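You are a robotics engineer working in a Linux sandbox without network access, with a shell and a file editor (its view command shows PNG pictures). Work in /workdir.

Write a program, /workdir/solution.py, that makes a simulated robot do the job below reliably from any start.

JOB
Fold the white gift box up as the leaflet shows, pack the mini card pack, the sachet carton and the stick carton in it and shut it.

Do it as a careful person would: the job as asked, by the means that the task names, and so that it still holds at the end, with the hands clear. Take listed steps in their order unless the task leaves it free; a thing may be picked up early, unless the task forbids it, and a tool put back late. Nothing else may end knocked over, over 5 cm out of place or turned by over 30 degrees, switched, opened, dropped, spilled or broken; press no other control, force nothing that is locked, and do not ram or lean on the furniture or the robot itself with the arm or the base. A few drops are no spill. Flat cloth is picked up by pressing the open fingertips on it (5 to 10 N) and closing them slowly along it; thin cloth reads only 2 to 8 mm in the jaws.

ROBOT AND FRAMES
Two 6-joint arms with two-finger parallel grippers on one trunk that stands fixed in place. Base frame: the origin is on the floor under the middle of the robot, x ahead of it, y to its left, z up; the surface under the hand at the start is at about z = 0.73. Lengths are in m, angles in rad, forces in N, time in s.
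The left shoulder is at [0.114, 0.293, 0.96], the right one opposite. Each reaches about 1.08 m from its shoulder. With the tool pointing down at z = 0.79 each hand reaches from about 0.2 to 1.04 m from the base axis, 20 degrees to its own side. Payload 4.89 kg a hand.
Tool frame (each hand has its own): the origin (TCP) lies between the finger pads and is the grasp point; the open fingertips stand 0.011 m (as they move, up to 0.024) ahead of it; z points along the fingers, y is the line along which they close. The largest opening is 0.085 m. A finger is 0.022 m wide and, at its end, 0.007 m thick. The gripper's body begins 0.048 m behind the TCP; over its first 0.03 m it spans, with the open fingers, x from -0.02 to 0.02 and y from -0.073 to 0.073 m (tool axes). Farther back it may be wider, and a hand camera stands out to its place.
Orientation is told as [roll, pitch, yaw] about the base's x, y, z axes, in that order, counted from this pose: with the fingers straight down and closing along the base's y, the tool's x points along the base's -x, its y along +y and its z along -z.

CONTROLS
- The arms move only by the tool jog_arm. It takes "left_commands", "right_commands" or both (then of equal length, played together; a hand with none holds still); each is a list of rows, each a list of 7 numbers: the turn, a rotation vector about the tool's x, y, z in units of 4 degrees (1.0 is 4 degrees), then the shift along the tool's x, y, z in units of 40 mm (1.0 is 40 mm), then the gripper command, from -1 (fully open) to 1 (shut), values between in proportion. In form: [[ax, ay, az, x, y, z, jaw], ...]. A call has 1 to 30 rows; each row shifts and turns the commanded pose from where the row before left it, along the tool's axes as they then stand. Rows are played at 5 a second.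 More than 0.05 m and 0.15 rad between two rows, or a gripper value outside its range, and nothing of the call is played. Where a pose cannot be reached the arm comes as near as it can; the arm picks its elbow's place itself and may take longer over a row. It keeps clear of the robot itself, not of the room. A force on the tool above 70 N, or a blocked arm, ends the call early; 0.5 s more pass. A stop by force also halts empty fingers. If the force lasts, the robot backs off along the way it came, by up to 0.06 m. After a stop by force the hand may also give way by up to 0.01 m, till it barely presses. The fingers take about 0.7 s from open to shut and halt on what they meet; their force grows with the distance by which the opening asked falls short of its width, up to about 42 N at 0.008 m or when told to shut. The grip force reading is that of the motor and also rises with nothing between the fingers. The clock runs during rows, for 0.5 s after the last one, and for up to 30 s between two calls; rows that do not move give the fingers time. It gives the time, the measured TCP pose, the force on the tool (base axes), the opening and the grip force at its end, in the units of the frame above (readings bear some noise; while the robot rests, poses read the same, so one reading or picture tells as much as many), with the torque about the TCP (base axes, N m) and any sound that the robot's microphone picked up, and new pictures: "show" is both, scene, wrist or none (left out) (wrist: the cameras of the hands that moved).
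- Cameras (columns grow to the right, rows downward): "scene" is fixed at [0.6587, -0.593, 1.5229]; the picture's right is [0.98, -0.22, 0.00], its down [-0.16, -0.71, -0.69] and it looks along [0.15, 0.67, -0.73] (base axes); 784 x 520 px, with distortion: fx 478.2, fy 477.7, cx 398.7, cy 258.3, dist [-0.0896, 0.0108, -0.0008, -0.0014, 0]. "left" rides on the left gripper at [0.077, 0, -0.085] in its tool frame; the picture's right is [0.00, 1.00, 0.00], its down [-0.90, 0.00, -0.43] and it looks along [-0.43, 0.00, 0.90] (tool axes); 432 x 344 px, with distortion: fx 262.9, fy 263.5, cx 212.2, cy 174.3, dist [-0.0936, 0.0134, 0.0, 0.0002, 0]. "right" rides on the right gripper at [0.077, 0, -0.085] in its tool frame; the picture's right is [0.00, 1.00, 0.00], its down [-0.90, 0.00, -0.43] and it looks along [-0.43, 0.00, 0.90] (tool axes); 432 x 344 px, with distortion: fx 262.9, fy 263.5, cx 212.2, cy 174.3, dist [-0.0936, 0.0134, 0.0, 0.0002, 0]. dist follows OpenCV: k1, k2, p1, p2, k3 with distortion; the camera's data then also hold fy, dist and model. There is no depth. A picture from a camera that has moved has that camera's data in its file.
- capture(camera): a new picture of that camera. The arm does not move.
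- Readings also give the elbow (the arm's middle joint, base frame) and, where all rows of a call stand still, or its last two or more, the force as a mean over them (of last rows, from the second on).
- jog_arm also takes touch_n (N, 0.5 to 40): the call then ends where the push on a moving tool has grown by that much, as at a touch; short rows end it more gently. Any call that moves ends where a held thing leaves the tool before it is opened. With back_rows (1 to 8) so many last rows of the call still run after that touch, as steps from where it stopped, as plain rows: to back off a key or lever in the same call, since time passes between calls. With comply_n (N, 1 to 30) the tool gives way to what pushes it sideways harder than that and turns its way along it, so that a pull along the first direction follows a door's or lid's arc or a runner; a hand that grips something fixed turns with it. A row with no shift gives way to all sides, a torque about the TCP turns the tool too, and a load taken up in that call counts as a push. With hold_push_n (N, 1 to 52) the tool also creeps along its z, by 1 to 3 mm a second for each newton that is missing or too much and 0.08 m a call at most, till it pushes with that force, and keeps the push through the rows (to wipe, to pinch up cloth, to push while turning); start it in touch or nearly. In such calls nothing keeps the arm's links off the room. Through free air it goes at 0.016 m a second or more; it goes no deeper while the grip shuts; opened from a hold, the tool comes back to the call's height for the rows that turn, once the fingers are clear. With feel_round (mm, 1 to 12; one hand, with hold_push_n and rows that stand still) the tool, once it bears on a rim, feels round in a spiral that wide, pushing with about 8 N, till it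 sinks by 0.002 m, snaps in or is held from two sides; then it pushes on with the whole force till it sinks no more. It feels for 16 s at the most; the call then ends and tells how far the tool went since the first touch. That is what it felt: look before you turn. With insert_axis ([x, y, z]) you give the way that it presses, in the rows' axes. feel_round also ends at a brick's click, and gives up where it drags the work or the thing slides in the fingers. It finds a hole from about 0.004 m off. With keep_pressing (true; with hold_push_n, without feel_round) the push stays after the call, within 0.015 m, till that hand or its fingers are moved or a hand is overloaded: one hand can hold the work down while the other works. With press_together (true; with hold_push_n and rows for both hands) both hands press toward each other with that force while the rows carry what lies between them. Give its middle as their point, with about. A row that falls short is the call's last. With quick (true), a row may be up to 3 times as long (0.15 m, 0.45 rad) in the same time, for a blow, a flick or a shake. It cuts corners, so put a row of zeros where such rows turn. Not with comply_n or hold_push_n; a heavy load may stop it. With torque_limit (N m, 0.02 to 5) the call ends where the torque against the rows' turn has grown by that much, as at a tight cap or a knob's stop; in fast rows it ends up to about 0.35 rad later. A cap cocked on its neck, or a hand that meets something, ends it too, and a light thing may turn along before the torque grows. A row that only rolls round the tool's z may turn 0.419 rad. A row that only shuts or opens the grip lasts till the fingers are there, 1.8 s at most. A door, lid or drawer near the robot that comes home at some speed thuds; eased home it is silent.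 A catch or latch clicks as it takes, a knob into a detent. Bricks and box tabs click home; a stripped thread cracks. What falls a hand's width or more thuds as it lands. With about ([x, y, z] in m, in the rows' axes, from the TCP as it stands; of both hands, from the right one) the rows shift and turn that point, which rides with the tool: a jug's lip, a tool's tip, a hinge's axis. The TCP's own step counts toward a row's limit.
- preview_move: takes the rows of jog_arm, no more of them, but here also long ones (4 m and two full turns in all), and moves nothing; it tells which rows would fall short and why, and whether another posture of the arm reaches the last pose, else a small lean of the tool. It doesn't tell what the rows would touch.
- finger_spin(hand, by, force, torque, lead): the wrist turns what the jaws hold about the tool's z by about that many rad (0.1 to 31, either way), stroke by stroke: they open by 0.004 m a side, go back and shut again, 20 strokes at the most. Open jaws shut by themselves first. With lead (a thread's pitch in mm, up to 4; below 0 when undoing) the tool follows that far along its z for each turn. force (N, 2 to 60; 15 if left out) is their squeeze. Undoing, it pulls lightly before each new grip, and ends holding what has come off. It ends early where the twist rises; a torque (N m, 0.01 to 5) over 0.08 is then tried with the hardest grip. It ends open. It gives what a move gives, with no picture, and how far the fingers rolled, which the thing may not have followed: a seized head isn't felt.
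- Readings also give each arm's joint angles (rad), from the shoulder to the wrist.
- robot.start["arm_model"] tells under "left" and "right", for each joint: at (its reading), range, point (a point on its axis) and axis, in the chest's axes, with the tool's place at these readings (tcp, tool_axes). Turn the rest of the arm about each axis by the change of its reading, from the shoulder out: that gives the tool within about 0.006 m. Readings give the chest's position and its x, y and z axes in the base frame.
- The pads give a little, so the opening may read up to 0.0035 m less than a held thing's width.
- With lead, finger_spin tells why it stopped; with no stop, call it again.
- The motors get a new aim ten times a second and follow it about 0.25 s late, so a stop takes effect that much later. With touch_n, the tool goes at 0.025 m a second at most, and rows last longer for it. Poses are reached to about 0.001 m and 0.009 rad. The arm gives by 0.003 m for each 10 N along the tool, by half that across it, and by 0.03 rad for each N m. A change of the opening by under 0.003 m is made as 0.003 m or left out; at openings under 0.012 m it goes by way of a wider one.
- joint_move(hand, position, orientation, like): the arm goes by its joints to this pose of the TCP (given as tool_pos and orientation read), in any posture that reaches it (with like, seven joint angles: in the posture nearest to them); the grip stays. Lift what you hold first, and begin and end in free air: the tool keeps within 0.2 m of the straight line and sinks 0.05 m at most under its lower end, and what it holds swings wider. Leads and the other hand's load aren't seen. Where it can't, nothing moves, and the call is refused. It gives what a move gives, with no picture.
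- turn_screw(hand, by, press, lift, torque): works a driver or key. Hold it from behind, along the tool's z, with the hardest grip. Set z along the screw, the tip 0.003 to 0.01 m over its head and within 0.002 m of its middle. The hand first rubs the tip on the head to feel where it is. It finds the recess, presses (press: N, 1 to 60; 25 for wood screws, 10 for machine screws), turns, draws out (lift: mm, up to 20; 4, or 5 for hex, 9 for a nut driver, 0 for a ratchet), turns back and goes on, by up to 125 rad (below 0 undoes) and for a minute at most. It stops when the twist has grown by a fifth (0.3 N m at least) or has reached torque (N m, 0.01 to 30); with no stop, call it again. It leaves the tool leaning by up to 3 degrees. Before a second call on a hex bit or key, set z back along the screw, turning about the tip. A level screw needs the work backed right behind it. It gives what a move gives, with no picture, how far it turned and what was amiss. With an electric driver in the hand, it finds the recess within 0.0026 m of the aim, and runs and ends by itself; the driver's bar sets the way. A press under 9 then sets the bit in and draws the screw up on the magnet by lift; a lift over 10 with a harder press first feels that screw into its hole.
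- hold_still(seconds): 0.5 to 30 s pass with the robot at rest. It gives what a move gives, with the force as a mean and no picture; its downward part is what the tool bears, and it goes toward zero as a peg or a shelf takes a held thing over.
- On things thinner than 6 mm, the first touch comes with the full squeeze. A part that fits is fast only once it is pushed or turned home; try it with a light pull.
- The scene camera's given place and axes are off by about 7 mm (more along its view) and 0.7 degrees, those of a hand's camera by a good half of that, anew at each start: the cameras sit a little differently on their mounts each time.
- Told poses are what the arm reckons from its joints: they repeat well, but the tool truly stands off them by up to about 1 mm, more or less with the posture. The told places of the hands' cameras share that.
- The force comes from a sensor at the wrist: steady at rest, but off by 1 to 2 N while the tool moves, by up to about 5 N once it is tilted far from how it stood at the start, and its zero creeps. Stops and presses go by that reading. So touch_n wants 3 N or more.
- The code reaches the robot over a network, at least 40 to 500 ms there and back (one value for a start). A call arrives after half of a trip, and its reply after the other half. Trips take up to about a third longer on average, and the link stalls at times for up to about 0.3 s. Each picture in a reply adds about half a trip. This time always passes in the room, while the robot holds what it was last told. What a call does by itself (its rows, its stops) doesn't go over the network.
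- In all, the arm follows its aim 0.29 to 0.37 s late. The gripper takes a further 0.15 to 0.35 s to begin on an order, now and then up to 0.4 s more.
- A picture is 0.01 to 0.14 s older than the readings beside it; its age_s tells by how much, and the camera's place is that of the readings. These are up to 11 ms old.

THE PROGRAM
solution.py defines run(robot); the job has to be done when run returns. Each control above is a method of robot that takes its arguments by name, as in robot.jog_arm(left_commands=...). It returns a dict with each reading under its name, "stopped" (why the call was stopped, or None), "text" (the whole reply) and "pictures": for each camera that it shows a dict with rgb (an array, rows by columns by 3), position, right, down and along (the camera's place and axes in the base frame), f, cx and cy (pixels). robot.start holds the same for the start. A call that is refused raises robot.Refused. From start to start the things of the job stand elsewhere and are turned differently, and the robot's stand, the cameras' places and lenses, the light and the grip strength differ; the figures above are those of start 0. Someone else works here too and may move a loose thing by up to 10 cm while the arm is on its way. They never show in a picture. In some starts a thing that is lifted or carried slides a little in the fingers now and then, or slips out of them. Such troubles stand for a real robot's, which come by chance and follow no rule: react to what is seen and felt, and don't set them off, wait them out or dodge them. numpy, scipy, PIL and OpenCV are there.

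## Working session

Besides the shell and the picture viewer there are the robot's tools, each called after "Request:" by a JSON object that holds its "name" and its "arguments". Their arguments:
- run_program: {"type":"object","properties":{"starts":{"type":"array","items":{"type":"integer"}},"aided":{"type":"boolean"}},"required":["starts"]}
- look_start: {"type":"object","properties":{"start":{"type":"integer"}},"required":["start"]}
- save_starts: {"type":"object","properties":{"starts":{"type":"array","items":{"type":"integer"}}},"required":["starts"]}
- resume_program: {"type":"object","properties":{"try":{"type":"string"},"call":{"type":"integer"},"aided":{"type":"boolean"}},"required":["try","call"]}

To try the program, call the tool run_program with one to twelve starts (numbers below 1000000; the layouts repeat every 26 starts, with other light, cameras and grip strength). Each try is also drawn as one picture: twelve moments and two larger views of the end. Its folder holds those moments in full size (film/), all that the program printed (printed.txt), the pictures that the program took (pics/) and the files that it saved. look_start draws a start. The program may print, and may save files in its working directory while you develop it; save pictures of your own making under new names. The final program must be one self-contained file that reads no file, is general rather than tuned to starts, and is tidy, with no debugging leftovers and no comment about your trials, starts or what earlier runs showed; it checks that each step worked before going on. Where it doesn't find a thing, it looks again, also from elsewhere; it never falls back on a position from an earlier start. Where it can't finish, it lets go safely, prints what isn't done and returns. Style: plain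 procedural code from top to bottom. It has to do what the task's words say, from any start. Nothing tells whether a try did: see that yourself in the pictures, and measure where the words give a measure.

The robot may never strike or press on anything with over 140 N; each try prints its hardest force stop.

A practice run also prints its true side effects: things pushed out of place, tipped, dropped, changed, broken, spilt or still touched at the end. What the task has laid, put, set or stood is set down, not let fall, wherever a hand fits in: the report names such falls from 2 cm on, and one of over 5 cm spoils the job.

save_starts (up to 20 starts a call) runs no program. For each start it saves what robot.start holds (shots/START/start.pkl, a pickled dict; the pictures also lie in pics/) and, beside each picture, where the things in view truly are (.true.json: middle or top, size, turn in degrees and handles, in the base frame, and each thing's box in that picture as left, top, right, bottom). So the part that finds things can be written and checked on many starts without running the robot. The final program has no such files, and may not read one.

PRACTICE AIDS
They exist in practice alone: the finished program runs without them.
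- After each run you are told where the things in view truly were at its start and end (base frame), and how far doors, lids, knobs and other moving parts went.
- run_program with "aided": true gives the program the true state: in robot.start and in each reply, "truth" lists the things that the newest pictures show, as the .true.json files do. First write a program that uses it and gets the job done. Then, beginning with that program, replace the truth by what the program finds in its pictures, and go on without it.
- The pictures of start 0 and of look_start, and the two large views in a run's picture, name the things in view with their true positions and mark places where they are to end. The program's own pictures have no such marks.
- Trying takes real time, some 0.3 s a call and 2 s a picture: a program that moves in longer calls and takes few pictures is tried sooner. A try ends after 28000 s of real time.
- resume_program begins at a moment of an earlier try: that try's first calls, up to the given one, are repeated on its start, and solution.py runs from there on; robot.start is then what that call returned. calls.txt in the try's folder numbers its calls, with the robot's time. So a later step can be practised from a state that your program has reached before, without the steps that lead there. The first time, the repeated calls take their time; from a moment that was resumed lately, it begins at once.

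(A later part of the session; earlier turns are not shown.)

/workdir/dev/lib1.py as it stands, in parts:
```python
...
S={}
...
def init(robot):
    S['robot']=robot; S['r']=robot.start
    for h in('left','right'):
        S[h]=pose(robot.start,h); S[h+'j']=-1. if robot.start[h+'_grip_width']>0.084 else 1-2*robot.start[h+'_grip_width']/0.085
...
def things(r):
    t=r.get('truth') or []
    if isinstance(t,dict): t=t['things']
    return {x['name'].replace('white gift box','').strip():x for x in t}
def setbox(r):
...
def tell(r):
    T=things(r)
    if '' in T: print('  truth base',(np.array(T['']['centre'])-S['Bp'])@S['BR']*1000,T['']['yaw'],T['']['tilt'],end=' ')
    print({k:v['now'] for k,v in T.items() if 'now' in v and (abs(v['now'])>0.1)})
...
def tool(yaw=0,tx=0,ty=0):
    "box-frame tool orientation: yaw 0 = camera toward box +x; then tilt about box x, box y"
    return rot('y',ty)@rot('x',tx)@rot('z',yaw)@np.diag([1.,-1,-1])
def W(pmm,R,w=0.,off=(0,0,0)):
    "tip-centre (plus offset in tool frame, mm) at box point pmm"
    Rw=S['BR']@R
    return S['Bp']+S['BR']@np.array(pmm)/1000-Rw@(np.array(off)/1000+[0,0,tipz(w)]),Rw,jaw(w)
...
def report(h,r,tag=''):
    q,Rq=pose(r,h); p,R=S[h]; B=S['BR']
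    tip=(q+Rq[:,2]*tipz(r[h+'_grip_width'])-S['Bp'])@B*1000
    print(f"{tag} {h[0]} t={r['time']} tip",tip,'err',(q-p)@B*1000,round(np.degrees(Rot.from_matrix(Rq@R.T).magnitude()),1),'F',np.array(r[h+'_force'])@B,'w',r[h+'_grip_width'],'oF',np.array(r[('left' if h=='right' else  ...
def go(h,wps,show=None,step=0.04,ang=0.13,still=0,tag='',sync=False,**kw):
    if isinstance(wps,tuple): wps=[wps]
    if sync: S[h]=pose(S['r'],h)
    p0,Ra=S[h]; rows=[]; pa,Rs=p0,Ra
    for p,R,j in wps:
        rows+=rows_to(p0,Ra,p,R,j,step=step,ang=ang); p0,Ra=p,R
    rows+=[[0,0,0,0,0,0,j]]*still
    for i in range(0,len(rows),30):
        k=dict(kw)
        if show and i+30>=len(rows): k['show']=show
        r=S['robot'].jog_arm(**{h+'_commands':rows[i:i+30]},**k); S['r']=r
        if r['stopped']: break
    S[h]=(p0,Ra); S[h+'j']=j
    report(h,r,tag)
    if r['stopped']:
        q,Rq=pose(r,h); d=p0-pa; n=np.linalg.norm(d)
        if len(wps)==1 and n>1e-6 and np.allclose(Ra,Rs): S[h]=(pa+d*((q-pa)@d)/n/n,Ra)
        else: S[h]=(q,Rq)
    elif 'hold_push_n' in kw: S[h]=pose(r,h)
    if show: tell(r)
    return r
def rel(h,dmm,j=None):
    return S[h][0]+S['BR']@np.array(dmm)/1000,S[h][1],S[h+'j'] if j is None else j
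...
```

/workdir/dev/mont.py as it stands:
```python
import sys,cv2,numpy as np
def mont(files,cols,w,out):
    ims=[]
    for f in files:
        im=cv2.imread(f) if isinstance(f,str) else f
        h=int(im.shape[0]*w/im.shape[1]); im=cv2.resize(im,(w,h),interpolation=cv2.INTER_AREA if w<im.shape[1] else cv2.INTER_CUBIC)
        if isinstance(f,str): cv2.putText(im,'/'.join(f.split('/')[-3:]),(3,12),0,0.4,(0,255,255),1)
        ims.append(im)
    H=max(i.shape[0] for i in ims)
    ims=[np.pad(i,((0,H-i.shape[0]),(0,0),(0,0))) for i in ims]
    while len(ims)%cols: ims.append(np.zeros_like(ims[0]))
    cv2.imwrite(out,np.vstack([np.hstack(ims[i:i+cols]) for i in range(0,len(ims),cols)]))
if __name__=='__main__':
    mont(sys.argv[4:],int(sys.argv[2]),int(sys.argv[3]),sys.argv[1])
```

Request:
{"name": "run_program", "arguments": {"starts": [24], "aided": true}}

```text
start 24: the program ran to its end; ended at 41 s after 20 calls; force stops 0; side effects: gift box is still touched; picture: runs/006_start24/film.png
truly, at the start (base frame, m): white gift box middle [0.792, 0.102, 0.731], turned 179.0 degrees; mini card pack middle [0.895, 0.46, 0.742], turned 160.0 degrees; white gift box inside top [0.792, 0.1, 0.733], turned 179.0 degrees; sachet carton middle [0.867, 0.385, 0.742], turned 159.0 degrees; stick carton middle [0.919, 0.523, 0.742], turned 161.0 degrees; white gift box right lid wing middle [0.67, -0.117, 0.731], turned to 0.0 degrees (shut 90.0, open 0.0); white gift box right back ear middle [0.66, -0.004, 0.731], turned to 0.0 degrees (shut 90.0, open 0.0); white gift box right side middle [0.661, 0.103, 0.731], turned to 0.0 degrees (shut 90.0, open 0.0); white gift box right front ear middle [0.663, 0.211, 0.731], turned to -0.0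 degrees (shut 90.0, open 0.0); white gift box lid middle [0.789, -0.115, 0.731], turned to 0.0 degrees (shut 90.0, open 0.0); white gift box back wall middle [0.79, -0.009, 0.731], turned to -0.0 degrees (shut 90.0, open 0.0); white gift box lid flap middle [0.788, -0.216, 0.731], turned to 0.0 degrees (shut 90.0, open 0.0); white gift box inner wall middle [0.794, 0.277, 0.731], turned to -0.0 degrees (shut 90.0, open 0.0); white gift box wall top middle [0.794, 0.245, 0.731], turned to -0.0 degrees (shut 90.0, open 0.0)
truly, at the end (base frame, m): white gift box middle [0.793, 0.101, 0.731], turned 179.0 degrees; mini card pack middle [0.895, 0.46, 0.742], turned 160.0 degrees; white gift box inside top [0.793, 0.1, 0.733], turned 179.0 degrees; sachet carton middle [0.867, 0.385, 0.742], turned 159.0 degrees; stick carton middle [0.919, 0.523, 0.742], turned 161.0 degrees; white gift box front wall middle [0.794, 0.212, 0.731], turned to 0.0 degrees (shut 90.0, open 0.0); white gift box right side middle [0.662, 0.103, 0.732], turned to 0.8 degrees (shut 90.0, open 0.0); white gift box wall top middle [0.794, 0.244, 0.732], turned to -0.0 degrees (shut 90.0, open 0.0); white gift box right back ear middle [0.661, -0.005, 0.732], turned to 0.0 degrees (shut 90.0, open 0.0); white gift box left side middle [0.923, 0.1, 0.731], turned to 0.0 degrees (shut 90.0, open 0.0); white gift box left front ear middle [0.925, 0.207, 0.732], turned to 0.0 degrees (shut 90.0, open 0.0); white gift box inner wall middle [0.795, 0.276, 0.732], turned to -0.0 degrees (shut 90.0, open 0.0); white gift box back wall middle [0.791, -0.01, 0.731], turned to 0.0 degrees (shut 90.0, open 0.0); white gift box right front ear middle [0.664, 0.21, 0.732], turned to 0.0 degrees (shut 90.0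, open 0.0); white gift box left back ear middle [0.922, -0.008, 0.731], turned to 0.0 degrees (shut 90.0, open 0.0); white gift box right lid wing middle [0.671, -0.117, 0.732], turned to 0.0 degrees (shut 90.0, open 0.0)
truly, parts that move: white gift box right lid wing turns from 90 (shut) to 0 (open) degrees: 0 at the start, 0 to 0 on the way, 0 at the end; white gift box right back ear turns from 90 (shut) to 0 (open) degrees: 0 at the start, 0 to 0 on the way, 0 at the end; white gift box right side turns from 90 (shut) to 0 (open) degrees: 0 at the start, 0 to 1.1 on the way, 0.8 at the end; white gift box right front ear turns from 90 (shut) to 0 (open) degrees: -0 at the start, -0 to -0 on the way, 0 at the end; white gift box lid turns from 90 (shut) to 0 (open) degrees: 0 at the start, 0 to 0 on the way, -0 at the end; white gift box back wall turns from 90 (shut) to 0 (open) degrees: -0 at the start, -0 to -0 on the way, 0 at the end; white gift box lid flap turns from 90 (shut) to 0 (open) degrees: 0 at the start, 0 to 0 on the way, 0 at the end; white gift box inner wall turns from 90 (shut) to 0 (open) degrees: -0 at the start, -0 to -0 on the way, -0 at the end
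box [791.8 101.6 730. ] 179.293826447459
 l t=4.1 tip [-19.8 -30.5  12. ] err [ 0.2 -0.4  0. ] 0.3 F [ 0.9  1.4 -0.2] w 0.0 oF [ 0.   0.  -0.2]  
touch l t=5.7 tip [-19.8 -30.7   7. ] err [ 0.2 -0.6 15. ] 0.3 F [1.3 1.5 1.1] w 0.0 oF [-0.3  0.1 -0.1] stopped in row 5 (left hand): the force on the tool changed  
 l t=7.2 tip [-19.6 -30.5   6.2] err [ 0.4 -0.4  4.2] 0.3 F [3.8 1.  8.7] w 0.0 oF [-0.2 -0.1  0.1]  
 r t=11.5 tip [170.3  30.    5.6] err [ 0.4 -0.  -0.4] 0.2 F [-0.   0.1  0.1] w 0.0 oF [3.2 0.9 8.9]  
 l t=14.0 tip [-19.7 -30.4   6.1] err [ 0.2 -0.3  4.1] 0.3 F [ 7.2 -1.2 16.1] w 0.0 oF [ 0.3  0.1 -0.2]  
chest axes: [[1.0, 0.0, 0.0006], [0.0, 1.0, 0.0], [-0.0006, 0.0, 1.0]]
touch r t=15.7 tip [171.3  30.9  -0.1] err [ 1.4  0.9 13.9] 0.2 F [0.2 0.  0.3] w 0.0 oF [ 6.8 -1.  15.7] stopped in row 5 (right hand): the force on the tool changed 
 r t=18.0 tip [170.4  30.   -0.1] err [ 0.5 -0.  -0.2] 0.2 F [1.1 0.8 2.1] w 0.0 oF [ 6.6 -1.  15.8]  
 r t=19.5 tip [168.7  30.2  -0.1] err [ 0.8  0.2 -0.2] 0.2 F [ 1.  -0.6  2.1] w 0.0 oF [ 6.6 -1.  15.8]  
 r t=21.0 tip [167.7  30.4  -0.2] err [ 0.8  0.4 -0.3] 0.2 F [0.7 1.  2.4] w 0.0 oF [ 6.3 -0.9 16.4]  
 r t=22.4 tip [166.3  30.2  -0.1] err [ 0.4  0.2 -0.2] 0.2 F [ 1.1 -0.5  1.9] w 0.0 oF [ 6.5 -0.6 16. ]  
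 r t=23.9 tip [165.9  30.2  -0.1] err [ 1.   0.2 -0.2] 0.2 F [1.5 1.  2.4] w 0.0 oF [ 6.3 -1.  16.2]  
 r t=25.4 tip [164.9  30.3  -0.3] err [ 1.   0.3 -0.4] 0.2 F [2.  1.5 1.9] w 0.0 oF [ 6.1 -0.8 15.9]  
 r t=27.1 tip [164.7  30.1   1. ] err [ 0.8  0.1 -1.1] 0.2 F [ 2.4  1.2 -0.8] w 0.0 oF [ 5.8 -0.8 15.8]  
 r t=29.2 tip [163.4  30.6   4.7] err [-0.2  0.6 -0.4] 0.3 F [ 0.3  0.2 -0.1] w 0.0 oF [ 3.1  0.  15.6]  
 r t=31.5 tip [163.4  30.1   8.6] err [ 0.5  0.1 -0.5] 0.2 F [ 0.3  0.2 -0.2] w 0.0 oF [ 3.   0.2 15.4]  
 r t=34.0 tip [162.4  30.2  12.9] err [ 0.6  0.2 -1.2] 0.2 F [ 0.2  0.3 -0.4] w 0.0 oF [ 3.2  0.5 15.6]  
 r t=36.6 tip [160.6  30.   19.5] err [ 0.2  0.  -0.6] 0.2 F [ 0.2  0.1 -0.4] w 0.0 oF [ 3.   0.7 15.1]  
 r t=39.5 tip [159.5  30.2  26.9] err [ 0.8  0.2 -0.2] 0.2 F [-0.2  0.3  0. ] w 0.0 oF [ 3.3  0.4 15.5]  
  truth base [-1.2  0.6  1. ] 179.0 0 {'right side': 0.8}
 r t=41.2 tip [169.4  30.6  46.6] err [ 0.7  0.6 -0.5] 0.2 F [ 0.2  0.5 -0.5] w 0.0 oF [ 3.2  0.3 15.2]  
  truth base [-1.2  0.6  1. ] 179.0 0 {'right side': 0.8}
```

```bash
cd /workdir; cat dev/lib1.py > solution.py; cat >> solution.py <<'E'
def run(robot):
    init(robot); setbox(robot.start)
    L=tool(-30)
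    go('left',[W((-30,-10,150),L),W((-30,-10,8),L)],still=2)
    r=go('left',rel('left',(0,0,-20)),step=0.002,touch_n=4,tag='touch')
    r=go('left',rel('left',(0,0,0)),still=10,hold_push_n=25,keep_pressing=True)
    R=tool(90,ty=4);w=0.05;off=(0,25,0)
    go('right',[W((164,10,40),R,w,off),W((164,10,6),R,w,off)],still=4)
    go('right',rel('right',(0,0,-20)),step=0.002,touch_n=3,tag='touch')
    go('right',rel('right',(0,0,0.2)),still=3)
    for i in range(4):
        go('right',rel('right',(-1 if i else -3.5,0,0)),still=3)
    for i in range(7):
        go('right',rel('right',(-0.3*i,0,1+i)),step=0.001,still=3)
    tell(robot.capture(camera='right'))
    go('right',rel('right',(10,0,0)),still=3,show='wrist')
E
```

```text
(no output)
```

Request:
{"name": "run_program", "arguments": {"starts": [24], "aided": true}}

```text
start 24: the program ran to its end; ended at 41 s after 19 calls; force stops 0; side effects: gift box is still touched; picture: runs/007_start24/film.png
truly, at the start (base frame, m): white gift box middle [0.792, 0.102, 0.731], turned 179.0 degrees; mini card pack middle [0.895, 0.46, 0.742], turned 160.0 degrees; white gift box inside top [0.792, 0.1, 0.733], turned 179.0 degrees; sachet carton middle [0.867, 0.385, 0.742], turned 159.0 degrees; stick carton middle [0.919, 0.523, 0.742], turned 161.0 degrees; white gift box right lid wing middle [0.67, -0.117, 0.731], turned to 0.0 degrees (shut 90.0, open 0.0); white gift box right back ear middle [0.66, -0.004, 0.731], turned to 0.0 degrees (shut 90.0, open 0.0); white gift box right side middle [0.661, 0.103, 0.731], turned to 0.0 degrees (shut 90.0, open 0.0); white gift box right front ear middle [0.663, 0.211, 0.731], turned to -0.0 degrees (shut 90.0, open 0.0); white gift box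 lid middle [0.789, -0.115, 0.731], turned to 0.0 degrees (shut 90.0, open 0.0); white gift box back wall middle [0.79, -0.009, 0.731], turned to -0.0 degrees (shut 90.0, open 0.0); white gift box lid flap middle [0.788, -0.216, 0.731], turned to 0.0 degrees (shut 90.0, open 0.0); white gift box inner wall middle [0.794, 0.277, 0.731], turned to -0.0 degrees (shut 90.0, open 0.0); white gift box wall top middle [0.794, 0.245, 0.731], turned to -0.0 degrees (shut 90.0, open 0.0)
truly, at the end (base frame, m): white gift box middle [0.793, 0.101, 0.731], turned 179.0 degrees; mini card pack middle [0.895, 0.46, 0.742], turned 160.0 degrees; white gift box inside top [0.793, 0.1, 0.733], turned 179.0 degrees; sachet carton middle [0.867, 0.385, 0.742], turned 159.0 degrees; stick carton middle [0.919, 0.523, 0.742], turned 161.0 degrees; white gift box right side middle [0.662, 0.103, 0.731], turned to 0.0 degrees (shut 90.0, open 0.0); white gift box left side middle [0.923, 0.1, 0.731], turned to 0.0 degrees (shut 90.0, open 0.0); white gift box front wall middle [0.794, 0.212, 0.731], turned to 0.0 degrees (shut 90.0, open 0.0); white gift box right back ear middle [0.661, -0.005, 0.732], turned to 0.0 degrees (shut 90.0, open 0.0); white gift box back wall middle [0.791, -0.009, 0.731], turned to 0.0 degrees (shut 90.0, open 0.0); white gift box right front ear middle [0.664, 0.211, 0.732], turned to -0.0 degrees (shut 90.0, open 0.0); white gift box wall top middle [0.795, 0.244, 0.732], turned to -0.0 degrees (shut 90.0, open 0.0); white gift box left front ear middle [0.925, 0.207, 0.732], turned to 0.0 degrees (shut 90.0, open 0.0); white gift box left back ear middle [0.922, -0.008, 0.732], turned to 0.0 degrees (shut 90.0, open 0.0); white gift box inner wall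 middle [0.795, 0.276, 0.732], turned to -0.0 degrees (shut 90.0, open 0.0); white gift box right lid wing middle [0.67, -0.117, 0.732], turned to -0.0 degrees (shut 90.0, open 0.0)
truly, parts that move: white gift box right lid wing turns from 90 (shut) to 0 (open) degrees: 0 at the start, 0 to 0 on the way, -0 at the end; white gift box right back ear turns from 90 (shut) to 0 (open) degrees: 0 at the start, 0 to 0 on the way, 0 at the end; white gift box right side turns from 90 (shut) to 0 (open) degrees: 0 at the start, 0 to 0 on the way, 0 at the end; white gift box right front ear turns from 90 (shut) to 0 (open) degrees: -0 at the start, -0 to -0 on the way, -0 at the end; white gift box lid turns from 90 (shut) to 0 (open) degrees: 0 at the start, 0 to 0 on the way, -0 at the end; white gift box back wall turns from 90 (shut) to 0 (open) degrees: -0 at the start, -0 to -0 on the way, 0 at the end; white gift box lid flap turns from 90 (shut) to 0 (open) degrees: 0 at the start, 0 to 0 on the way, 0 at the end; white gift box inner wall turns from 90 (shut) to 0 (open) degrees: -0 at the start, -0 to -0 on the way, -0 at the end
box [791.8 101.6 730. ] 179.293826447459
 l t=4.3 tip [-30.  -10.5   8.6] err [ 0.1 -0.4  0.6] 0.2 F [-0.4  0.3  0.4] w 0.0 oF [-0.   0.1 -0.1]  
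touch l t=5.9 tip [-30.  -10.6   3.5] err [ 0.1 -0.5 15.5] 0.2 F [0.2 0.7 1.2] w 0.0 oF [ 0.  -0.2 -0.1] stopped in row 5 (left hand): the force on the tool changed  
 l t=8.8 tip [-30.1 -10.5   3.1] err [-0.  -0.4 -0.4] 0.3 F [ 8.  -2.2 25. ] w 0.0 oF [ 0.  -0.1  0.1]  
 r t=12.1 tip [142.2  14.7  49.6] err [ 3.   4.6 41.7] 2.6 F [0.2 0.4 0.2] w 0.0504 oF [ 7.7 -1.8 25. ]  
touch r t=14.8 tip [141.7  14.4  30. ] err [ 2.5  4.3 42.1] 2.7 F [-0.   0.3  0.4] w 0.0504 oF [ 7.3 -1.9 24.6]  
 r t=16.3 tip [141.7  14.4  30.1] err [ 2.5  4.3 42. ] 2.7 F [0.1 0.2 0.4] w 0.0504 oF [ 7.1 -1.9 24.6]  
 r t=17.8 tip [140.   14.5  29.4] err [ 4.3  4.4 41.3] 2.7 F [ 0.1 -0.3  0. ] w 0.0504 oF [ 7.1 -2.  24.5]  
 r t=19.2 tip [140.   14.5  29.5] err [ 5.3  4.4 41.4] 2.7 F [0.3 0.  0.1] w 0.0504 oF [ 6.9 -1.8 24.7]  
 r t=20.9 tip [140.   14.5  29.4] err [ 6.3  4.4 41.3] 2.7 F [ 0.3  0.  -0.2] w 0.0504 oF [ 6.8 -1.8 24.8]  
 r t=22.3 tip [140.   14.5  29.5] err [ 7.3  4.4 41.4] 2.7 F [ 0.1 -0.3  0. ] w 0.0504 oF [ 6.7 -1.3 24.3]  
 r t=23.8 tip [139.5  14.8  31.1] err [ 6.8  4.7 42. ] 2.7 F [ 0.   0.  -0.5] w 0.0504 oF [ 6.7 -1.7 24.4]  
 r t=25.7 tip [139.5  14.8  31.1] err [ 7.1  4.7 40. ] 2.7 F [ 0.1 -0.1 -0.2] w 0.0504 oF [ 6.3 -1.2 24.6]  
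 r t=27.8 tip [139.5  14.8  31.1] err [ 7.7  4.7 37. ] 2.7 F [ 0.2  0.1 -0.1] w 0.0504 oF [ 6.3 -1.6 24.5]  
 r t=30.3 tip [139.5  14.8  31.1] err [ 8.6  4.7 33. ] 2.7 F [ 0.1 -0.1 -0.1] w 0.0504 oF [ 6.7 -1.5 24.4]  
 r t=32.8 tip [139.5  14.8  31.1] err [ 9.8  4.7 28. ] 2.7 F [ 0.4 -0.2 -0.1] w 0.0504 oF [ 6.1 -1.5 24.7]  
 r t=35.4 tip [139.5  14.8  31.1] err [11.3  4.7 22. ] 2.7 F [ 0.1 -0.1 -0.1] w 0.0504 oF [ 5.4 -1.5 24.5]  
 r t=38.3 tip [139.5  14.8  31.1] err [13.1  4.7 15. ] 2.7 F [ 0.3  0.  -0.2] w 0.0504 oF [ 5.8 -1.2 24.2]  
  truth base [-1.2  0.6  1. ] 179.0 0 {}
 r t=40.8 tip [149.4  14.2  31. ] err [13.1  4.2 14.9] 2.7 F [-0.2  0.8 -0.1] w 0.0504 oF [ 5.6 -1.1 24.3]  
  truth base [-1.2  0.6  1. ] 179.0 0 {}
```

```bash
cd /workdir; cat dev/lib1.py > solution.py; cat >> solution.py <<'E'
def run(robot):
    init(robot); setbox(robot.start)
    def A(x,z,t,w): return W((x,10,z),tool(90,ty=t),w,(0,-w*500,0))
    go('right',[A(88,60,2.3,.078),A(88,8,2.3,.078)],still=4)
    go('right',rel('right',(0,0,-20)),step=0.002,touch_n=3,tag='touch')
    go('right',A(88,-0.5,2.3,.078),still=3)
    for w in (.074,.070,.066):
        r=go('right',A(88,-0.5,2.3,w),still=4); print(r['right_grip_force'],r['right_torque'])
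    for t in (0,-3,-7,-12,-18):
        r=go('right',A(88,-0.5,t,w),still=3,ang=0.02,show='wrist'); print(r['right_grip_force'],r['right_torque'])
    go('right',A(88,-0.5,t,.080),still=4,show='wrist')
E
```

```text
(no output)
```

Request:
{"name": "run_program", "arguments": {"starts": [24], "aided": true}}

```text
start 24: the program ran to its end; ended at 25 s after 12 calls; force stops 0; side effects: gift box is still touched; picture: runs/008_start24/film.png
truly, at the start (base frame, m): white gift box middle [0.792, 0.102, 0.731], turned 179.0 degrees; mini card pack middle [0.895, 0.46, 0.742], turned 160.0 degrees; white gift box inside top [0.792, 0.1, 0.733], turned 179.0 degrees; sachet carton middle [0.867, 0.385, 0.742], turned 159.0 degrees; stick carton middle [0.919, 0.523, 0.742], turned 161.0 degrees; white gift box right lid wing middle [0.67, -0.117, 0.731], turned to 0.0 degrees (shut 90.0, open 0.0); white gift box right back ear middle [0.66, -0.004, 0.731], turned to 0.0 degrees (shut 90.0, open 0.0); white gift box right side middle [0.661, 0.103, 0.731], turned to 0.0 degrees (shut 90.0, open 0.0); white gift box right front ear middle [0.663, 0.211, 0.731], turned to -0.0 degrees (shut 90.0, open 0.0); white gift box lid middle [0.789, -0.115, 0.731], turned to 0.0 degrees (shut 90.0, open 0.0); white gift box back wall middle [0.79, -0.009, 0.731], turned to -0.0 degrees (shut 90.0, open 0.0); white gift box lid flap middle [0.788, -0.216, 0.731], turned to 0.0 degrees (shut 90.0, open 0.0); white gift box inner wall middle [0.794, 0.277, 0.731], turned to -0.0 degrees (shut 90.0, open 0.0); white gift box wall top middle [0.794, 0.245, 0.731], turned to -0.0 degrees (shut 90.0, open 0.0)
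truly, at the end (base frame, m): white gift box middle [0.797, 0.102, 0.731], turned 179.0 degrees; mini card pack middle [0.895, 0.46, 0.742], turned 160.0 degrees; white gift box inside top [0.797, 0.1, 0.733], turned 179.0 degrees; sachet carton middle [0.867, 0.385, 0.742], turned 159.0 degrees; stick carton middle [0.919, 0.523, 0.742], turned 161.0 degrees; white gift box right side middle [0.666, 0.104, 0.732], turned to 0.7 degrees (shut 90.0, open 0.0); white gift box right back ear middle [0.665, -0.004, 0.732], turned to 0.0 degrees (shut 90.0, open 0.0); white gift box right front ear middle [0.668, 0.211, 0.732], turned to 0.0 degrees (shut 90.0, open 0.0); white gift box back wall middle [0.795, -0.009, 0.731], turned to 0.0 degrees (shut 90.0, open 0.0); white gift box front wall middle [0.798, 0.212, 0.732], turned to 0.0 degrees (shut 90.0, open 0.0); white gift box wall top middle [0.799, 0.245, 0.732], turned to -0.0 degrees (shut 90.0, open 0.0); white gift box right lid wing middle [0.674, -0.116, 0.732], turned to 0.0 degrees (shut 90.0, open 0.0); white gift box inner wall middle [0.799, 0.277, 0.732], turned to -0.0 degrees (shut 90.0, open 0.0); white gift box lid middle [0.793, -0.115, 0.732], turned to -0.0 degrees (shut 90.0, open 0.0); white gift box left side middle [0.927, 0.1, 0.732], turned to 0.0 degrees (shut 90.0, open 0.0); white gift box left back ear middle [0.926, -0.008, 0.732], turned to 0.0 degrees (shut 90.0, open 0.0)
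truly, parts that move: white gift box right lid wing turns from 90 (shut) to 0 (open) degrees: 0 at the start, 0 to 0 on the way, 0 at the end; white gift box right back ear turns from 90 (shut) to 0 (open) degrees: 0 at the start, 0 to 0 on the way, 0 at the end; white gift box right side turns from 90 (shut) to 0 (open) degrees: 0 at the start, 0 to 2.1 on the way, 0.7 at the end; white gift box right front ear turns from 90 (shut) to 0 (open) degrees: -0 at the start, -0 to -0 on the way, 0 at the end; white gift box lid turns from 90 (shut) to 0 (open) degrees: 0 at the start, 0 to 0 on the way, -0 at the end; white gift box back wall turns from 90 (shut) to 0 (open) degrees: -0 at the start, -0 to -0 on the way, 0 at the end; white gift box lid flap turns from 90 (shut) to 0 (open) degrees: 0 at the start, 0 to 0 on the way, 0 at the end; white gift box inner wall turns from 90 (shut) to 0 (open) degrees: -0 at the start, -0 to -0 on the way, -0 at the end
box [791.8 101.6 730. ] 179.293826447459
 r t=4.5 tip [126.6  10.    6.6] err [-0.3  0.   0. ] 0.1 F [0. 0. 0.] w 0.0784 oF [-0.3  0.6 -0.1]  
touch r t=6.0 tip [126.4  10.1   1.6] err [-0.5  0.1 15. ] 0.1 F [-0.1 -0.   0.7] w 0.0784 oF [-0.3 -0.   0. ] stopped in row 4 (right hand): the force on the tool changed 
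 r t=7.4 tip [126.3  10.1   1.3] err [-0.7  0.1  3.1] 0.2 F [0.5 0.6 5.4] w 0.0788 oF [0.1 0.  0.1]  
 r t=9.1 tip [124.7   9.9   1.4] err [-0.4 -0.1  3. ] 0.3 F [1.7 1.  6.4] w 0.0752 oF [-0.1  0.4 -0.1]  
1.9 [-0.04, 0.08, 0.02]
 r t=10.8 tip [123.6   9.9   1.3] err [ 0.6 -0.1  2.9] 0.2 F [ 1.4 -0.5  7.1] w 0.0708 oF [-0.2  0.2  0.1]  
2.6 [-0.05, 0.22, -0.01]
 r t=12.5 tip [121.9   9.7   1.3] err [ 0.9 -0.3  3.1] 0.2 F [3.9 0.4 7.4] w 0.066 oF [-0.3 -0.  -0.1]  
4.0 [-0.02, 0.08, -0.04]
 r t=14.4 tip [120.7   9.8   2.2] err [-0.2 -0.3  2.8] 0.6 F [ 2.2 -1.   5.4] w 0.0656 oF [-0.1  0.5 -0.2]  
  truth base [-5.2  0.6  1. ] 179.0 0 {'right side': 2.1}
3.1 [0.01, -0.23, 0.01]
 r t=16.4 tip [120.   10.    4.2] err [-0.7 -0.1  3.3] 0.7 F [0.7 0.1 0.8] w 0.0648 oF [-0.3  0.3 -0.2] stopped in row 6 (right hand): the held thing left the tool; 
  truth base [-6.2  0.6  1. ] 179.0 0 {'right side': 0.7}
0.1 [-0.01, -0.06, 0.0]
 r t=18.8 tip [119.7   9.7   6.6] err [-1.  -0.3  3.3] 0.3 F [-1.   0.6  6. ] w 0.0652 oF [-0.3  0.4  0. ]  
  truth base [-6.2  0.6  1. ] 179.0 0 {'right side': 0.7}
1.6 [-0.03, -0.27, -0.02]
 r t=21.1 tip [118.8   9.1   9.3] err [-1.3 -0.8  3.1] 0.6 F [-1.8  1.6  5.3] w 0.0656 oF [-0.3  0.6  0.1]  
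  truth base [-6.2 -0.4  1. ] 179.0 0 {'right side': 0.7}
1.9 [-0.03, -0.2, -0.03]
 r t=23.6 tip [117.6   9.2  12.7] err [-1.7 -0.8  3.2] 0.5 F [-3.3 -0.   6.3] w 0.0656 oF [0.1 0.2 0.1]  
  truth base [-6.2 -0.4  1. ] 179.0 0 {'right side': 0.7}
2.3 [0.07, -0.22, 0.02]
 r t=25.4 tip [124.8   9.5  14.5] err [-1.  -0.5  2.2] 0.4 F [-2.1 -0.1  3.5] w 0.0812 oF [ 0.3  0.  -0.3]  
  truth base [-5.2 -0.4  1. ] 179.0 0 {'right side': 0.7}
```

```bash
cd /workdir; cat dev/lib1.py > solution.py; cat >> solution.py <<'E'
def run(robot):
    init(robot); setbox(robot.start)
    def A(x,z,t,w): return W((x,10,z),tool(90,ty=t),w,(0,-w*500,0))
    go('right',[A(88,60,1.5,.078),A(88,8,1.5,.078)],still=4)
    go('right',A(88,-5,1.0,.078),step=0.004,still=3)
    for w in (.072,.066):
        r=go('right',A(88,-5,1.0,w),still=4); print(r['right_grip_force'],r['right_torque'])
    for t in (-2,-6,-12,-18,-25):
        r=go('right',A(88,-5,t,w),still=3,ang=0.02,show='wrist'); print(r['right_grip_force'],r['right_torque'])
    go('right',A(88,-5,t,.080),still=4,show='wrist')
E
```

```text
(no output)
```

Request:
{"name": "run_program", "arguments": {"starts": [24], "aided": true}}

```text
start 24: the program ran to its end; ended at 22 s after 10 calls; force stops 0; side effects: gift box is still touched; picture: runs/009_start24/film.png
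truly, at the start (base frame, m): white gift box middle [0.792, 0.102, 0.731], turned 179.0 degrees; mini card pack middle [0.895, 0.46, 0.742], turned 160.0 degrees; white gift box inside top [0.792, 0.1, 0.733], turned 179.0 degrees; sachet carton middle [0.867, 0.385, 0.742], turned 159.0 degrees; stick carton middle [0.919, 0.523, 0.742], turned 161.0 degrees; white gift box right lid wing middle [0.67, -0.117, 0.731], turned to 0.0 degrees (shut 90.0, open 0.0); white gift box right back ear middle [0.66, -0.004, 0.731], turned to 0.0 degrees (shut 90.0, open 0.0); white gift box right side middle [0.661, 0.103, 0.731], turned to 0.0 degrees (shut 90.0, open 0.0); white gift box right front ear middle [0.663, 0.211, 0.731], turned to -0.0 degrees (shut 90.0, open 0.0); white gift box lid middle [0.789, -0.115, 0.731], turned to 0.0 degrees (shut 90.0, open 0.0); white gift box back wall middle [0.79, -0.009, 0.731], turned to -0.0 degrees (shut 90.0, open 0.0); white gift box lid flap middle [0.788, -0.216, 0.731], turned to 0.0 degrees (shut 90.0, open 0.0); white gift box inner wall middle [0.794, 0.277, 0.731], turned to -0.0 degrees (shut 90.0, open 0.0); white gift box wall top middle [0.794, 0.245, 0.731], turned to -0.0 degrees (shut 90.0, open 0.0)
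truly, at the end (base frame, m): white gift box middle [0.798, 0.102, 0.731], turned 179.0 degrees; mini card pack middle [0.895, 0.46, 0.742], turned 160.0 degrees; white gift box inside top [0.798, 0.1, 0.733], turned 179.0 degrees; sachet carton middle [0.867, 0.385, 0.742], turned 159.0 degrees; stick carton middle [0.919, 0.523, 0.742], turned 161.0 degrees; white gift box right side middle [0.668, 0.103, 0.734], turned to 4.5 degrees (shut 90.0, open 0.0); white gift box right back ear middle [0.667, -0.004, 0.734], turned to 0.1 degrees (shut 90.0, open 0.0); white gift box right front ear middle [0.669, 0.211, 0.734], turned to 0.0 degrees (shut 90.0, open 0.0); white gift box back wall middle [0.797, -0.009, 0.731], turned to 0.0 degrees (shut 90.0, open 0.0); white gift box front wall middle [0.799, 0.213, 0.732], turned to 0.1 degrees (shut 90.0, open 0.0); white gift box wall top middle [0.8, 0.245, 0.732], turned to -0.0 degrees (shut 90.0, open 0.0); white gift box right lid wing middle [0.676, -0.117, 0.732], turned to 0.1 degrees (shut 90.0, open 0.0); white gift box inner wall middle [0.8, 0.277, 0.732], turned to -0.0 degrees (shut 90.0, open 0.0); white gift box lid middle [0.796, -0.114, 0.732], turned to -0.0 degrees (shut 90.0, open 0.0); white gift box left side middle [0.929, 0.1, 0.732], turned to 0.0 degrees (shut 90.0, open 0.0); white gift box left back ear middle [0.927, -0.007, 0.732], turned to 0.0 degrees (shut 90.0, open 0.0)
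truly, parts that move: white gift box right lid wing turns from 90 (shut) to 0 (open) degrees: 0 at the start, 0 to 0.1 on the way, 0.1 at the end; white gift box right back ear turns from 90 (shut) to 0 (open) degrees: 0 at the start, 0 to 0.1 on the way, 0.1 at the end; white gift box right side turns from 90 (shut) to 0 (open) degrees: 0 at the start, 0 to 19.2 on the way, 4.5 at the end; white gift box right front ear turns from 90 (shut) to 0 (open) degrees: -0 at the start, -0 to -0 on the way, 0 at the end; white gift box lid turns from 90 (shut) to 0 (open) degrees: 0 at the start, -0.2 to 0 on the way, -0 at the end; white gift box back wall turns from 90 (shut) to 0 (open) degrees: -0 at the start, -0 to 0.2 on the way, 0 at the end; white gift box lid flap turns from 90 (shut) to 0 (open) degrees: 0 at the start, 0 to 0 on the way, 0 at the end; white gift box inner wall turns from 90 (shut) to 0 (open) degrees: -0 at the start, -0 to -0 on the way, -0 at the end
box [791.8 101.6 730. ] 179.293826447459
 r t=4.5 tip [127.2   9.8   7.2] err [ 0.2 -0.2  0. ] 0.2 F [ 0.  -0.2  0.3] w 0.0784 oF [-0.3  0.3 -0.3]  
 r t=6.6 tip [126.1   9.8   0.9] err [-0.8 -0.2  6. ] 0.5 F [ 0.2  0.9 12.9] w 0.0796 oF [-0.3 -0.2 -0.4]  
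 r t=8.2 tip [122.8   9.7   1.1] err [-1.  -0.3  6.3] 0.5 F [ 1.4  1.7 13.7] w 0.0736 oF [-0.1  0.2 -0.2]  
7.0 [0.03, -0.16, -0.01]
 r t=9.9 tip [120.6   9.1   1.3] err [-0.2 -1.   6.6] 0.8 F [ 3.7  0.6 12.7] w 0.0672 oF [-0.4  0.3 -0.3]  
6.8 [0.06, -0.32, 0.0]
 r t=11.8 tip [120.5   9.    2.6] err [-0.1 -1.   6.2] 1.2 F [ 3.5 -0.5 12.3] w 0.0672 oF [-0.5 -0.   0. ]  
  truth base [-5.2 -0.4  1. ] 179.0 0 {'right side': 2.9, 'back wall': 0.2, 'front wall': 0.3, 'lid': -0.2}
8.8 [0.0, -0.43, 0.0]
 r t=13.9 tip [119.9   9.2   5. ] err [-0.5 -0.8  6.1] 1.1 F [ 4.4 -0.5 11.6] w 0.0677 oF [-0.1  0.1 -0.2]  
  truth base [-5.2 -0.4  1. ] 179.0 0 {'right side': 7.5, 'back wall': 0.2, 'front wall': 0.3, 'lid': -0.2}
9.2 [-0.04, -0.49, -0.05]
 r t=16.5 tip [118.9   9.1   8.3] err [-0.9 -0.8  6. ] 1.2 F [ 3.3 -0.5 11.5] w 0.0677 oF [ 0.1  0.4 -0.1]  
  truth base [-5.2 -0.4  1. ] 179.0 0 {'right side': 14.2, 'back wall': 0.2, 'front wall': 0.3, 'lid': -0.2}
9.4 [0.0, -0.45, 0.0]
 r t=19.0 tip [119.    9.   10.4] err [-0.  -1.   4.9] 0.8 F [ 3.3 -0.9  7.8] w 0.0677 oF [0.1 0.3 0. ]  
  truth base [-5.2 -0.4  1. ] 179.0 0 {'right side': 19.2, 'front wall': 0.3, 'lid': -0.2}
7.5 [-0.02, -0.19, -0.01]
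 r t=20.6 tip [118.3   9.8   9. ] err [ 1.9 -0.3  0.6] 5.0 F [0.4 0.6 1.1] w 0.066 oF [-0.2  0.3  0.4] stopped in row 3 (right hand): the held thing left the tool; 
  truth base [-6.2 -0.4  1. ] 179.0 0 {'right side': 4.5, 'front wall': 0.2}
0.0 [0.0, 0.06, 0.01]
 r t=22.4 tip [123.4   9.9  13.4] err [-0.6 -0.1  1.1] 0.4 F [-1.  -1.   1.9] w 0.0812 oF [ 0.  -0.1  0. ]  
  truth base [-6.2 -0.4  1. ] 179.0 0 {'right side': 4.5}
```

```bash
cd /workdir; python3 dev/mont.py dev/m1.png 3 600 $(ls runs/009_start24/pics/*.png | grep -v 000_)
```

```text
(no output)
```

View /workdir/dev/m1.png

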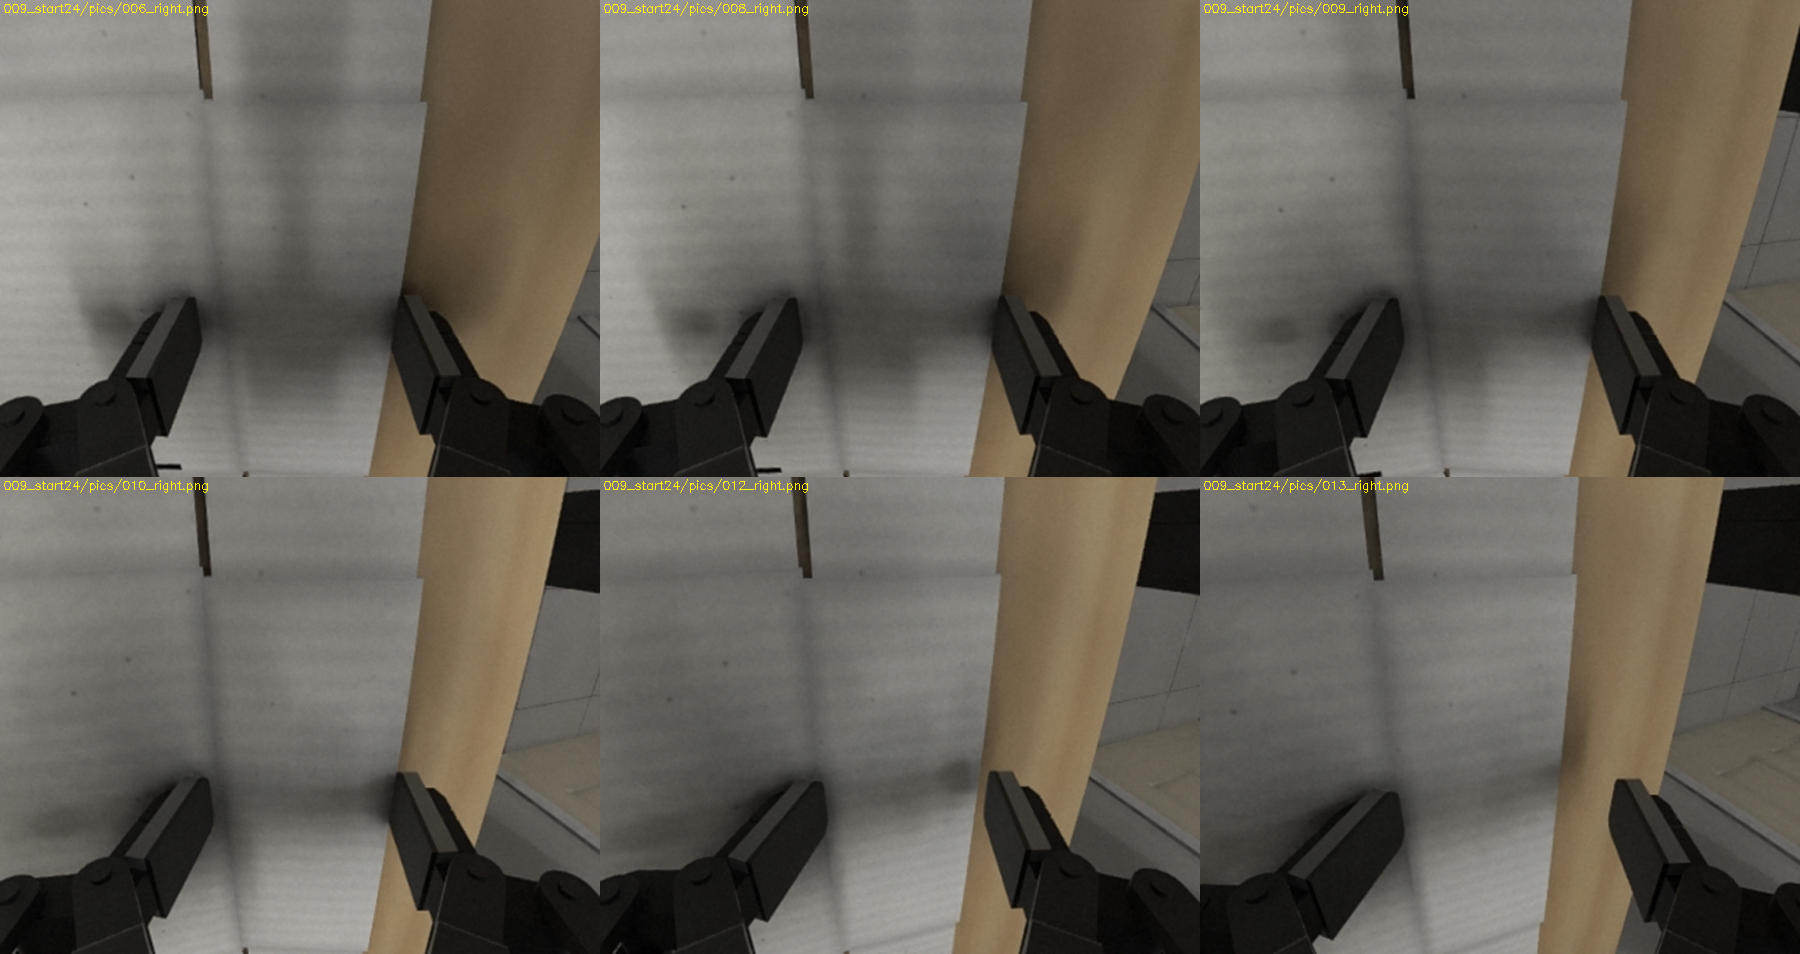

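```bash
cd /workdir; python3 - <<'E'
s=open('dev/lib1.py').read()
s=s.replace("if show: tell(r)","if show and not quiet: tell(r)").replace("    report(h,r,tag)\n    if r['stopped']:","    if not quiet or r['stopped']: report(h,r,tag)\n    if r['stopped']:").replace("sync=False,","sync=False,quiet=False,")
s+='''
def ang(r,n): return things(r).get(n,{}).get('now')
def F(r,h='right'): return np.array(r[h+'_force'])@S['BR']
'''
open('dev/lib1.py','w').write(s)
E
cat dev/lib1.py > solution.py; cat >> solution.py <<'E'
def run(robot):
    init(robot); setbox(robot.start)
    R=tool(90)
    go('right',[W((0,70,60),R),W((0,70,8),R)],still=4,quiet=True)
    go('right',W((0,70,0),R),step=0.004,still=3)
    go('right',W((50,70,0),R),step=0.006,still=3)
    go('right',W((100,70,0),R),step=0.006,still=3)
    r=go('right',[W((100,70,100),R),W((300,150,150),tool(90,ty=45))],still=3,show='both')
    setbox(r)
    L=tool(-60,tx=20,ty=-10)
    go('left',[W((-30,-30,150),L),W((-30,-30,12),L)],still=2,quiet=True)
    go('left',W((-30,-30,3),L),step=0.003,still=3)
    R=tool(90,ty=45)
    def arc(a,r=45): return W((101.5+r*np.cos(np.radians(a))+1.5*np.sin(np.radians(a)),20,1.5+r*np.sin(np.radians(a))-1.5*np.cos(np.radians(a))),R,0,(0,-7,0) if a<=135 else (0,7,0))
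    go('right',[W((220,20,50),R),W((200,20,-20),R),arc(-8)],still=2,step=0.02)
    cur=-8
    for a in (8,15,30,45,60,75,90,105,120,135):
        r=go('right',[arc(x) for x in np.linspace(cur,a,8)[1:]],still=4,show='wrist',quiet=True)
        f=F(r); a1=ang(r,'right side')
        cur=max(-8,a*0.5-15)
        r=go('right',[arc(x) for x in np.linspace(a,cur,6)[1:]],still=4,show='wrist',quiet=True)
        print(a,a1,f-F(r),'->',ang(r,'right side'),'finger',cur,r['time'])
    for k in range(3):
        robot.hold_still(seconds=10); tell(robot.capture(camera='right'))
E
```

```text
(no output)
```

Request:
{"name": "run_program", "arguments": {"starts": [24], "aided": true}}

```text
start 24: the program ran to its end; ended at 112 s after 34 calls; force stops 1, the hardest at 70 N; side effects: gift box is still touched; picture: runs/010_start24/film.png
truly, at the start (base frame, m): white gift box middle [0.792, 0.102, 0.731], turned 179.0 degrees; mini card pack middle [0.895, 0.46, 0.742], turned 160.0 degrees; white gift box inside top [0.792, 0.1, 0.733], turned 179.0 degrees; sachet carton middle [0.867, 0.385, 0.742], turned 159.0 degrees; stick carton middle [0.919, 0.523, 0.742], turned 161.0 degrees; white gift box right lid wing middle [0.67, -0.117, 0.731], turned to 0.0 degrees (shut 90.0, open 0.0); white gift box right back ear middle [0.66, -0.004, 0.731], turned to 0.0 degrees (shut 90.0, open 0.0); white gift box right side middle [0.661, 0.103, 0.731], turned to 0.0 degrees (shut 90.0, open 0.0); white gift box right front ear middle [0.663, 0.211, 0.731], turned to -0.0 degrees (shut 90.0, open 0.0); white gift box lid middle [0.789, -0.115, 0.731], turned to 0.0 degrees (shut 90.0, open 0.0); white gift box back wall middle [0.79, -0.009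, 0.731], turned to -0.0 degrees (shut 90.0, open 0.0); white gift box lid flap middle [0.788, -0.216, 0.731], turned to 0.0 degrees (shut 90.0, open 0.0); white gift box inner wall middle [0.794, 0.277, 0.731], turned to -0.0 degrees (shut 90.0, open 0.0); white gift box wall top middle [0.794, 0.245, 0.731], turned to -0.0 degrees (shut 90.0, open 0.0)
truly, at the end (base frame, m): white gift box middle [0.734, 0.104, 0.731], turned 179.0 degrees; mini card pack middle [0.895, 0.46, 0.742], turned 160.0 degrees; white gift box inside top [0.734, 0.102, 0.733], turned 179.0 degrees; sachet carton middle [0.867, 0.385, 0.742], turned 159.0 degrees; stick carton middle [0.919, 0.523, 0.742], turned 161.0 degrees; white gift box right side middle [0.604, 0.107, 0.731], turned to 0.0 degrees (shut 90.0, open 0.0); white gift box front wall middle [0.737, 0.215, 0.731], turned to 0.0 degrees (shut 90.0, open 0.0); white gift box right back ear middle [0.602, -0.001, 0.732], turned to 0.1 degrees (shut 90.0, open 0.0); white gift box left side middle [0.865, 0.101, 0.732], turned to 0.0 degrees (shut 90.0, open 0.0); white gift box wall top middle [0.738, 0.247, 0.731], turned to 0.0 degrees (shut 90.0, open 0.0); white gift box left front ear middle [0.867, 0.209, 0.732], turned to -0.0 degrees (shut 90.0, open 0.0); white gift box right front ear middle [0.606, 0.214, 0.732], turned to 0.1 degrees (shut 90.0, open 0.0); white gift box inner wall middle [0.738, 0.279, 0.732], turned to -0.0 degrees (shut 90.0, open 0.0); white gift box back wall middle [0.732, -0.007, 0.731], turned to 0.0 degrees (shut 90.0, open 0.0); white gift box left back ear middle [0.863, -0.006, 0.732], turned to 0.1 degrees (shut 90.0, open 0.0); white gift box right lid wing middle [0.61, -0.113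, 0.732], turned to 0.0 degrees (shut 90.0, open 0.0)
truly, parts that move: white gift box right lid wing turns from 90 (shut) to 0 (open) degrees: 0 at the start, 0 to 0 on the way, 0 at the end; white gift box right back ear turns from 90 (shut) to 0 (open) degrees: 0 at the start, 0 to 0.2 on the way, 0.1 at the end; white gift box right side turns from 90 (shut) to 0 (open) degrees: 0 at the start, -0.1 to 0.1 on the way, 0 at the end; white gift box right front ear turns from 90 (shut) to 0 (open) degrees: -0 at the start, -0 to 0.1 on the way, 0.1 at the end; white gift box lid turns from 90 (shut) to 0 (open) degrees: 0 at the start, 0 to 0 on the way, -0 at the end; white gift box back wall turns from 90 (shut) to 0 (open) degrees: -0 at the start, -0 to -0 on the way, 0 at the end; white gift box lid flap turns from 90 (shut) to 0 (open) degrees: 0 at the start, 0 to 0 on the way, 0 at the end; white gift box inner wall turns from 90 (shut) to 0 (open) degrees: -0 at the start, -0 to -0 on the way, -0 at the end
box [791.8 101.6 730. ] 179.293826447459
 r t=6.2 tip [-0.1 70.2  2.8] err [-0.   0.1  2.8] 0.3 F [1.2 0.5 4.7] w 0.0 oF [-0.   0.1 -0.2]  
 r t=9.2 tip [49.3 70.   2.8] err [-0.5 -0.   2.8] 0.5 F [-2.7  0.2  5.8] w 0.0 oF [ 0.1 -0.1  0.2]  
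 r t=12.3 tip [99.9 69.9  2.7] err [ 0.1 -0.2  2.7] 0.5 F [-2.8  0.4  5.6] w 0.0 oF [ 0.  -0.1 -0.3]  
 r t=15.6 tip [301.  150.4 150.3] err [1.  0.5 0.3] 0.3 F [ 0.7 -0.2  0.8] w 0.0 oF [-0.2  0.2  0. ]  
  truth base [57.9 -1.6  1. ] 179.0 0 {}
box [734.  104.1 730. ] 178.8077699233801
 l t=21.5 tip [-30.  -30.8   5.8] err [-0.  -0.8  2.8] 0.2 F [3.3 1.2 6. ] w 0.0 oF [ 0.8 -0.3  0.4]  
 r t=25.4 tip [168.7  20.3 -14.6] err [17.9  0.5 -3.4] 0.4 F [ 1.9 -0.3  0.7] w 0.0 oF [1.7 1.2 1.5] stopped in row 17 (right hand): the force on the tool passed 
8 0.1 [ -2.6  -5.1 -24.2] -> 0.1 finger -8 30.8
15 0.0 [ -4.4  -7.2 -33.5] -> 0.0 finger -7.5 36.3
30 0.0 [  0.4  -1.5 -18.3] -> -0.1 finger 0.0 41.8
45 -0.0 [ 2.6 -2.1 -9. ] -> -0.0 finger 7.5 47.2
60 -0.0 [ 0.2  0.1 -0.8] -> -0.0 finger 15.0 52.7
75 0.0 [ 0.2  0.  -0.4] -> 0.0 finger 22.5 58.1
90 0.0 [ 1.  -0.1 -0.1] -> 0.0 finger 30.0 63.6
105 0.0 [ 0.   0.  -0.7] -> 0.0 finger 37.5 69.1
120 0.0 [ 0.4 -0.1  0.2] -> 0.0 finger 45.0 74.7
135 0.0 [0.8 0.3 0. ] -> 0.0 finger 52.5 80.1
  truth base [0.  0.1 1. ] 179.0 0 {}
  truth base [0.  0.1 1. ] 179.0 0 {}
  truth base [0.  0.1 1. ] 179.0 0 {}
```

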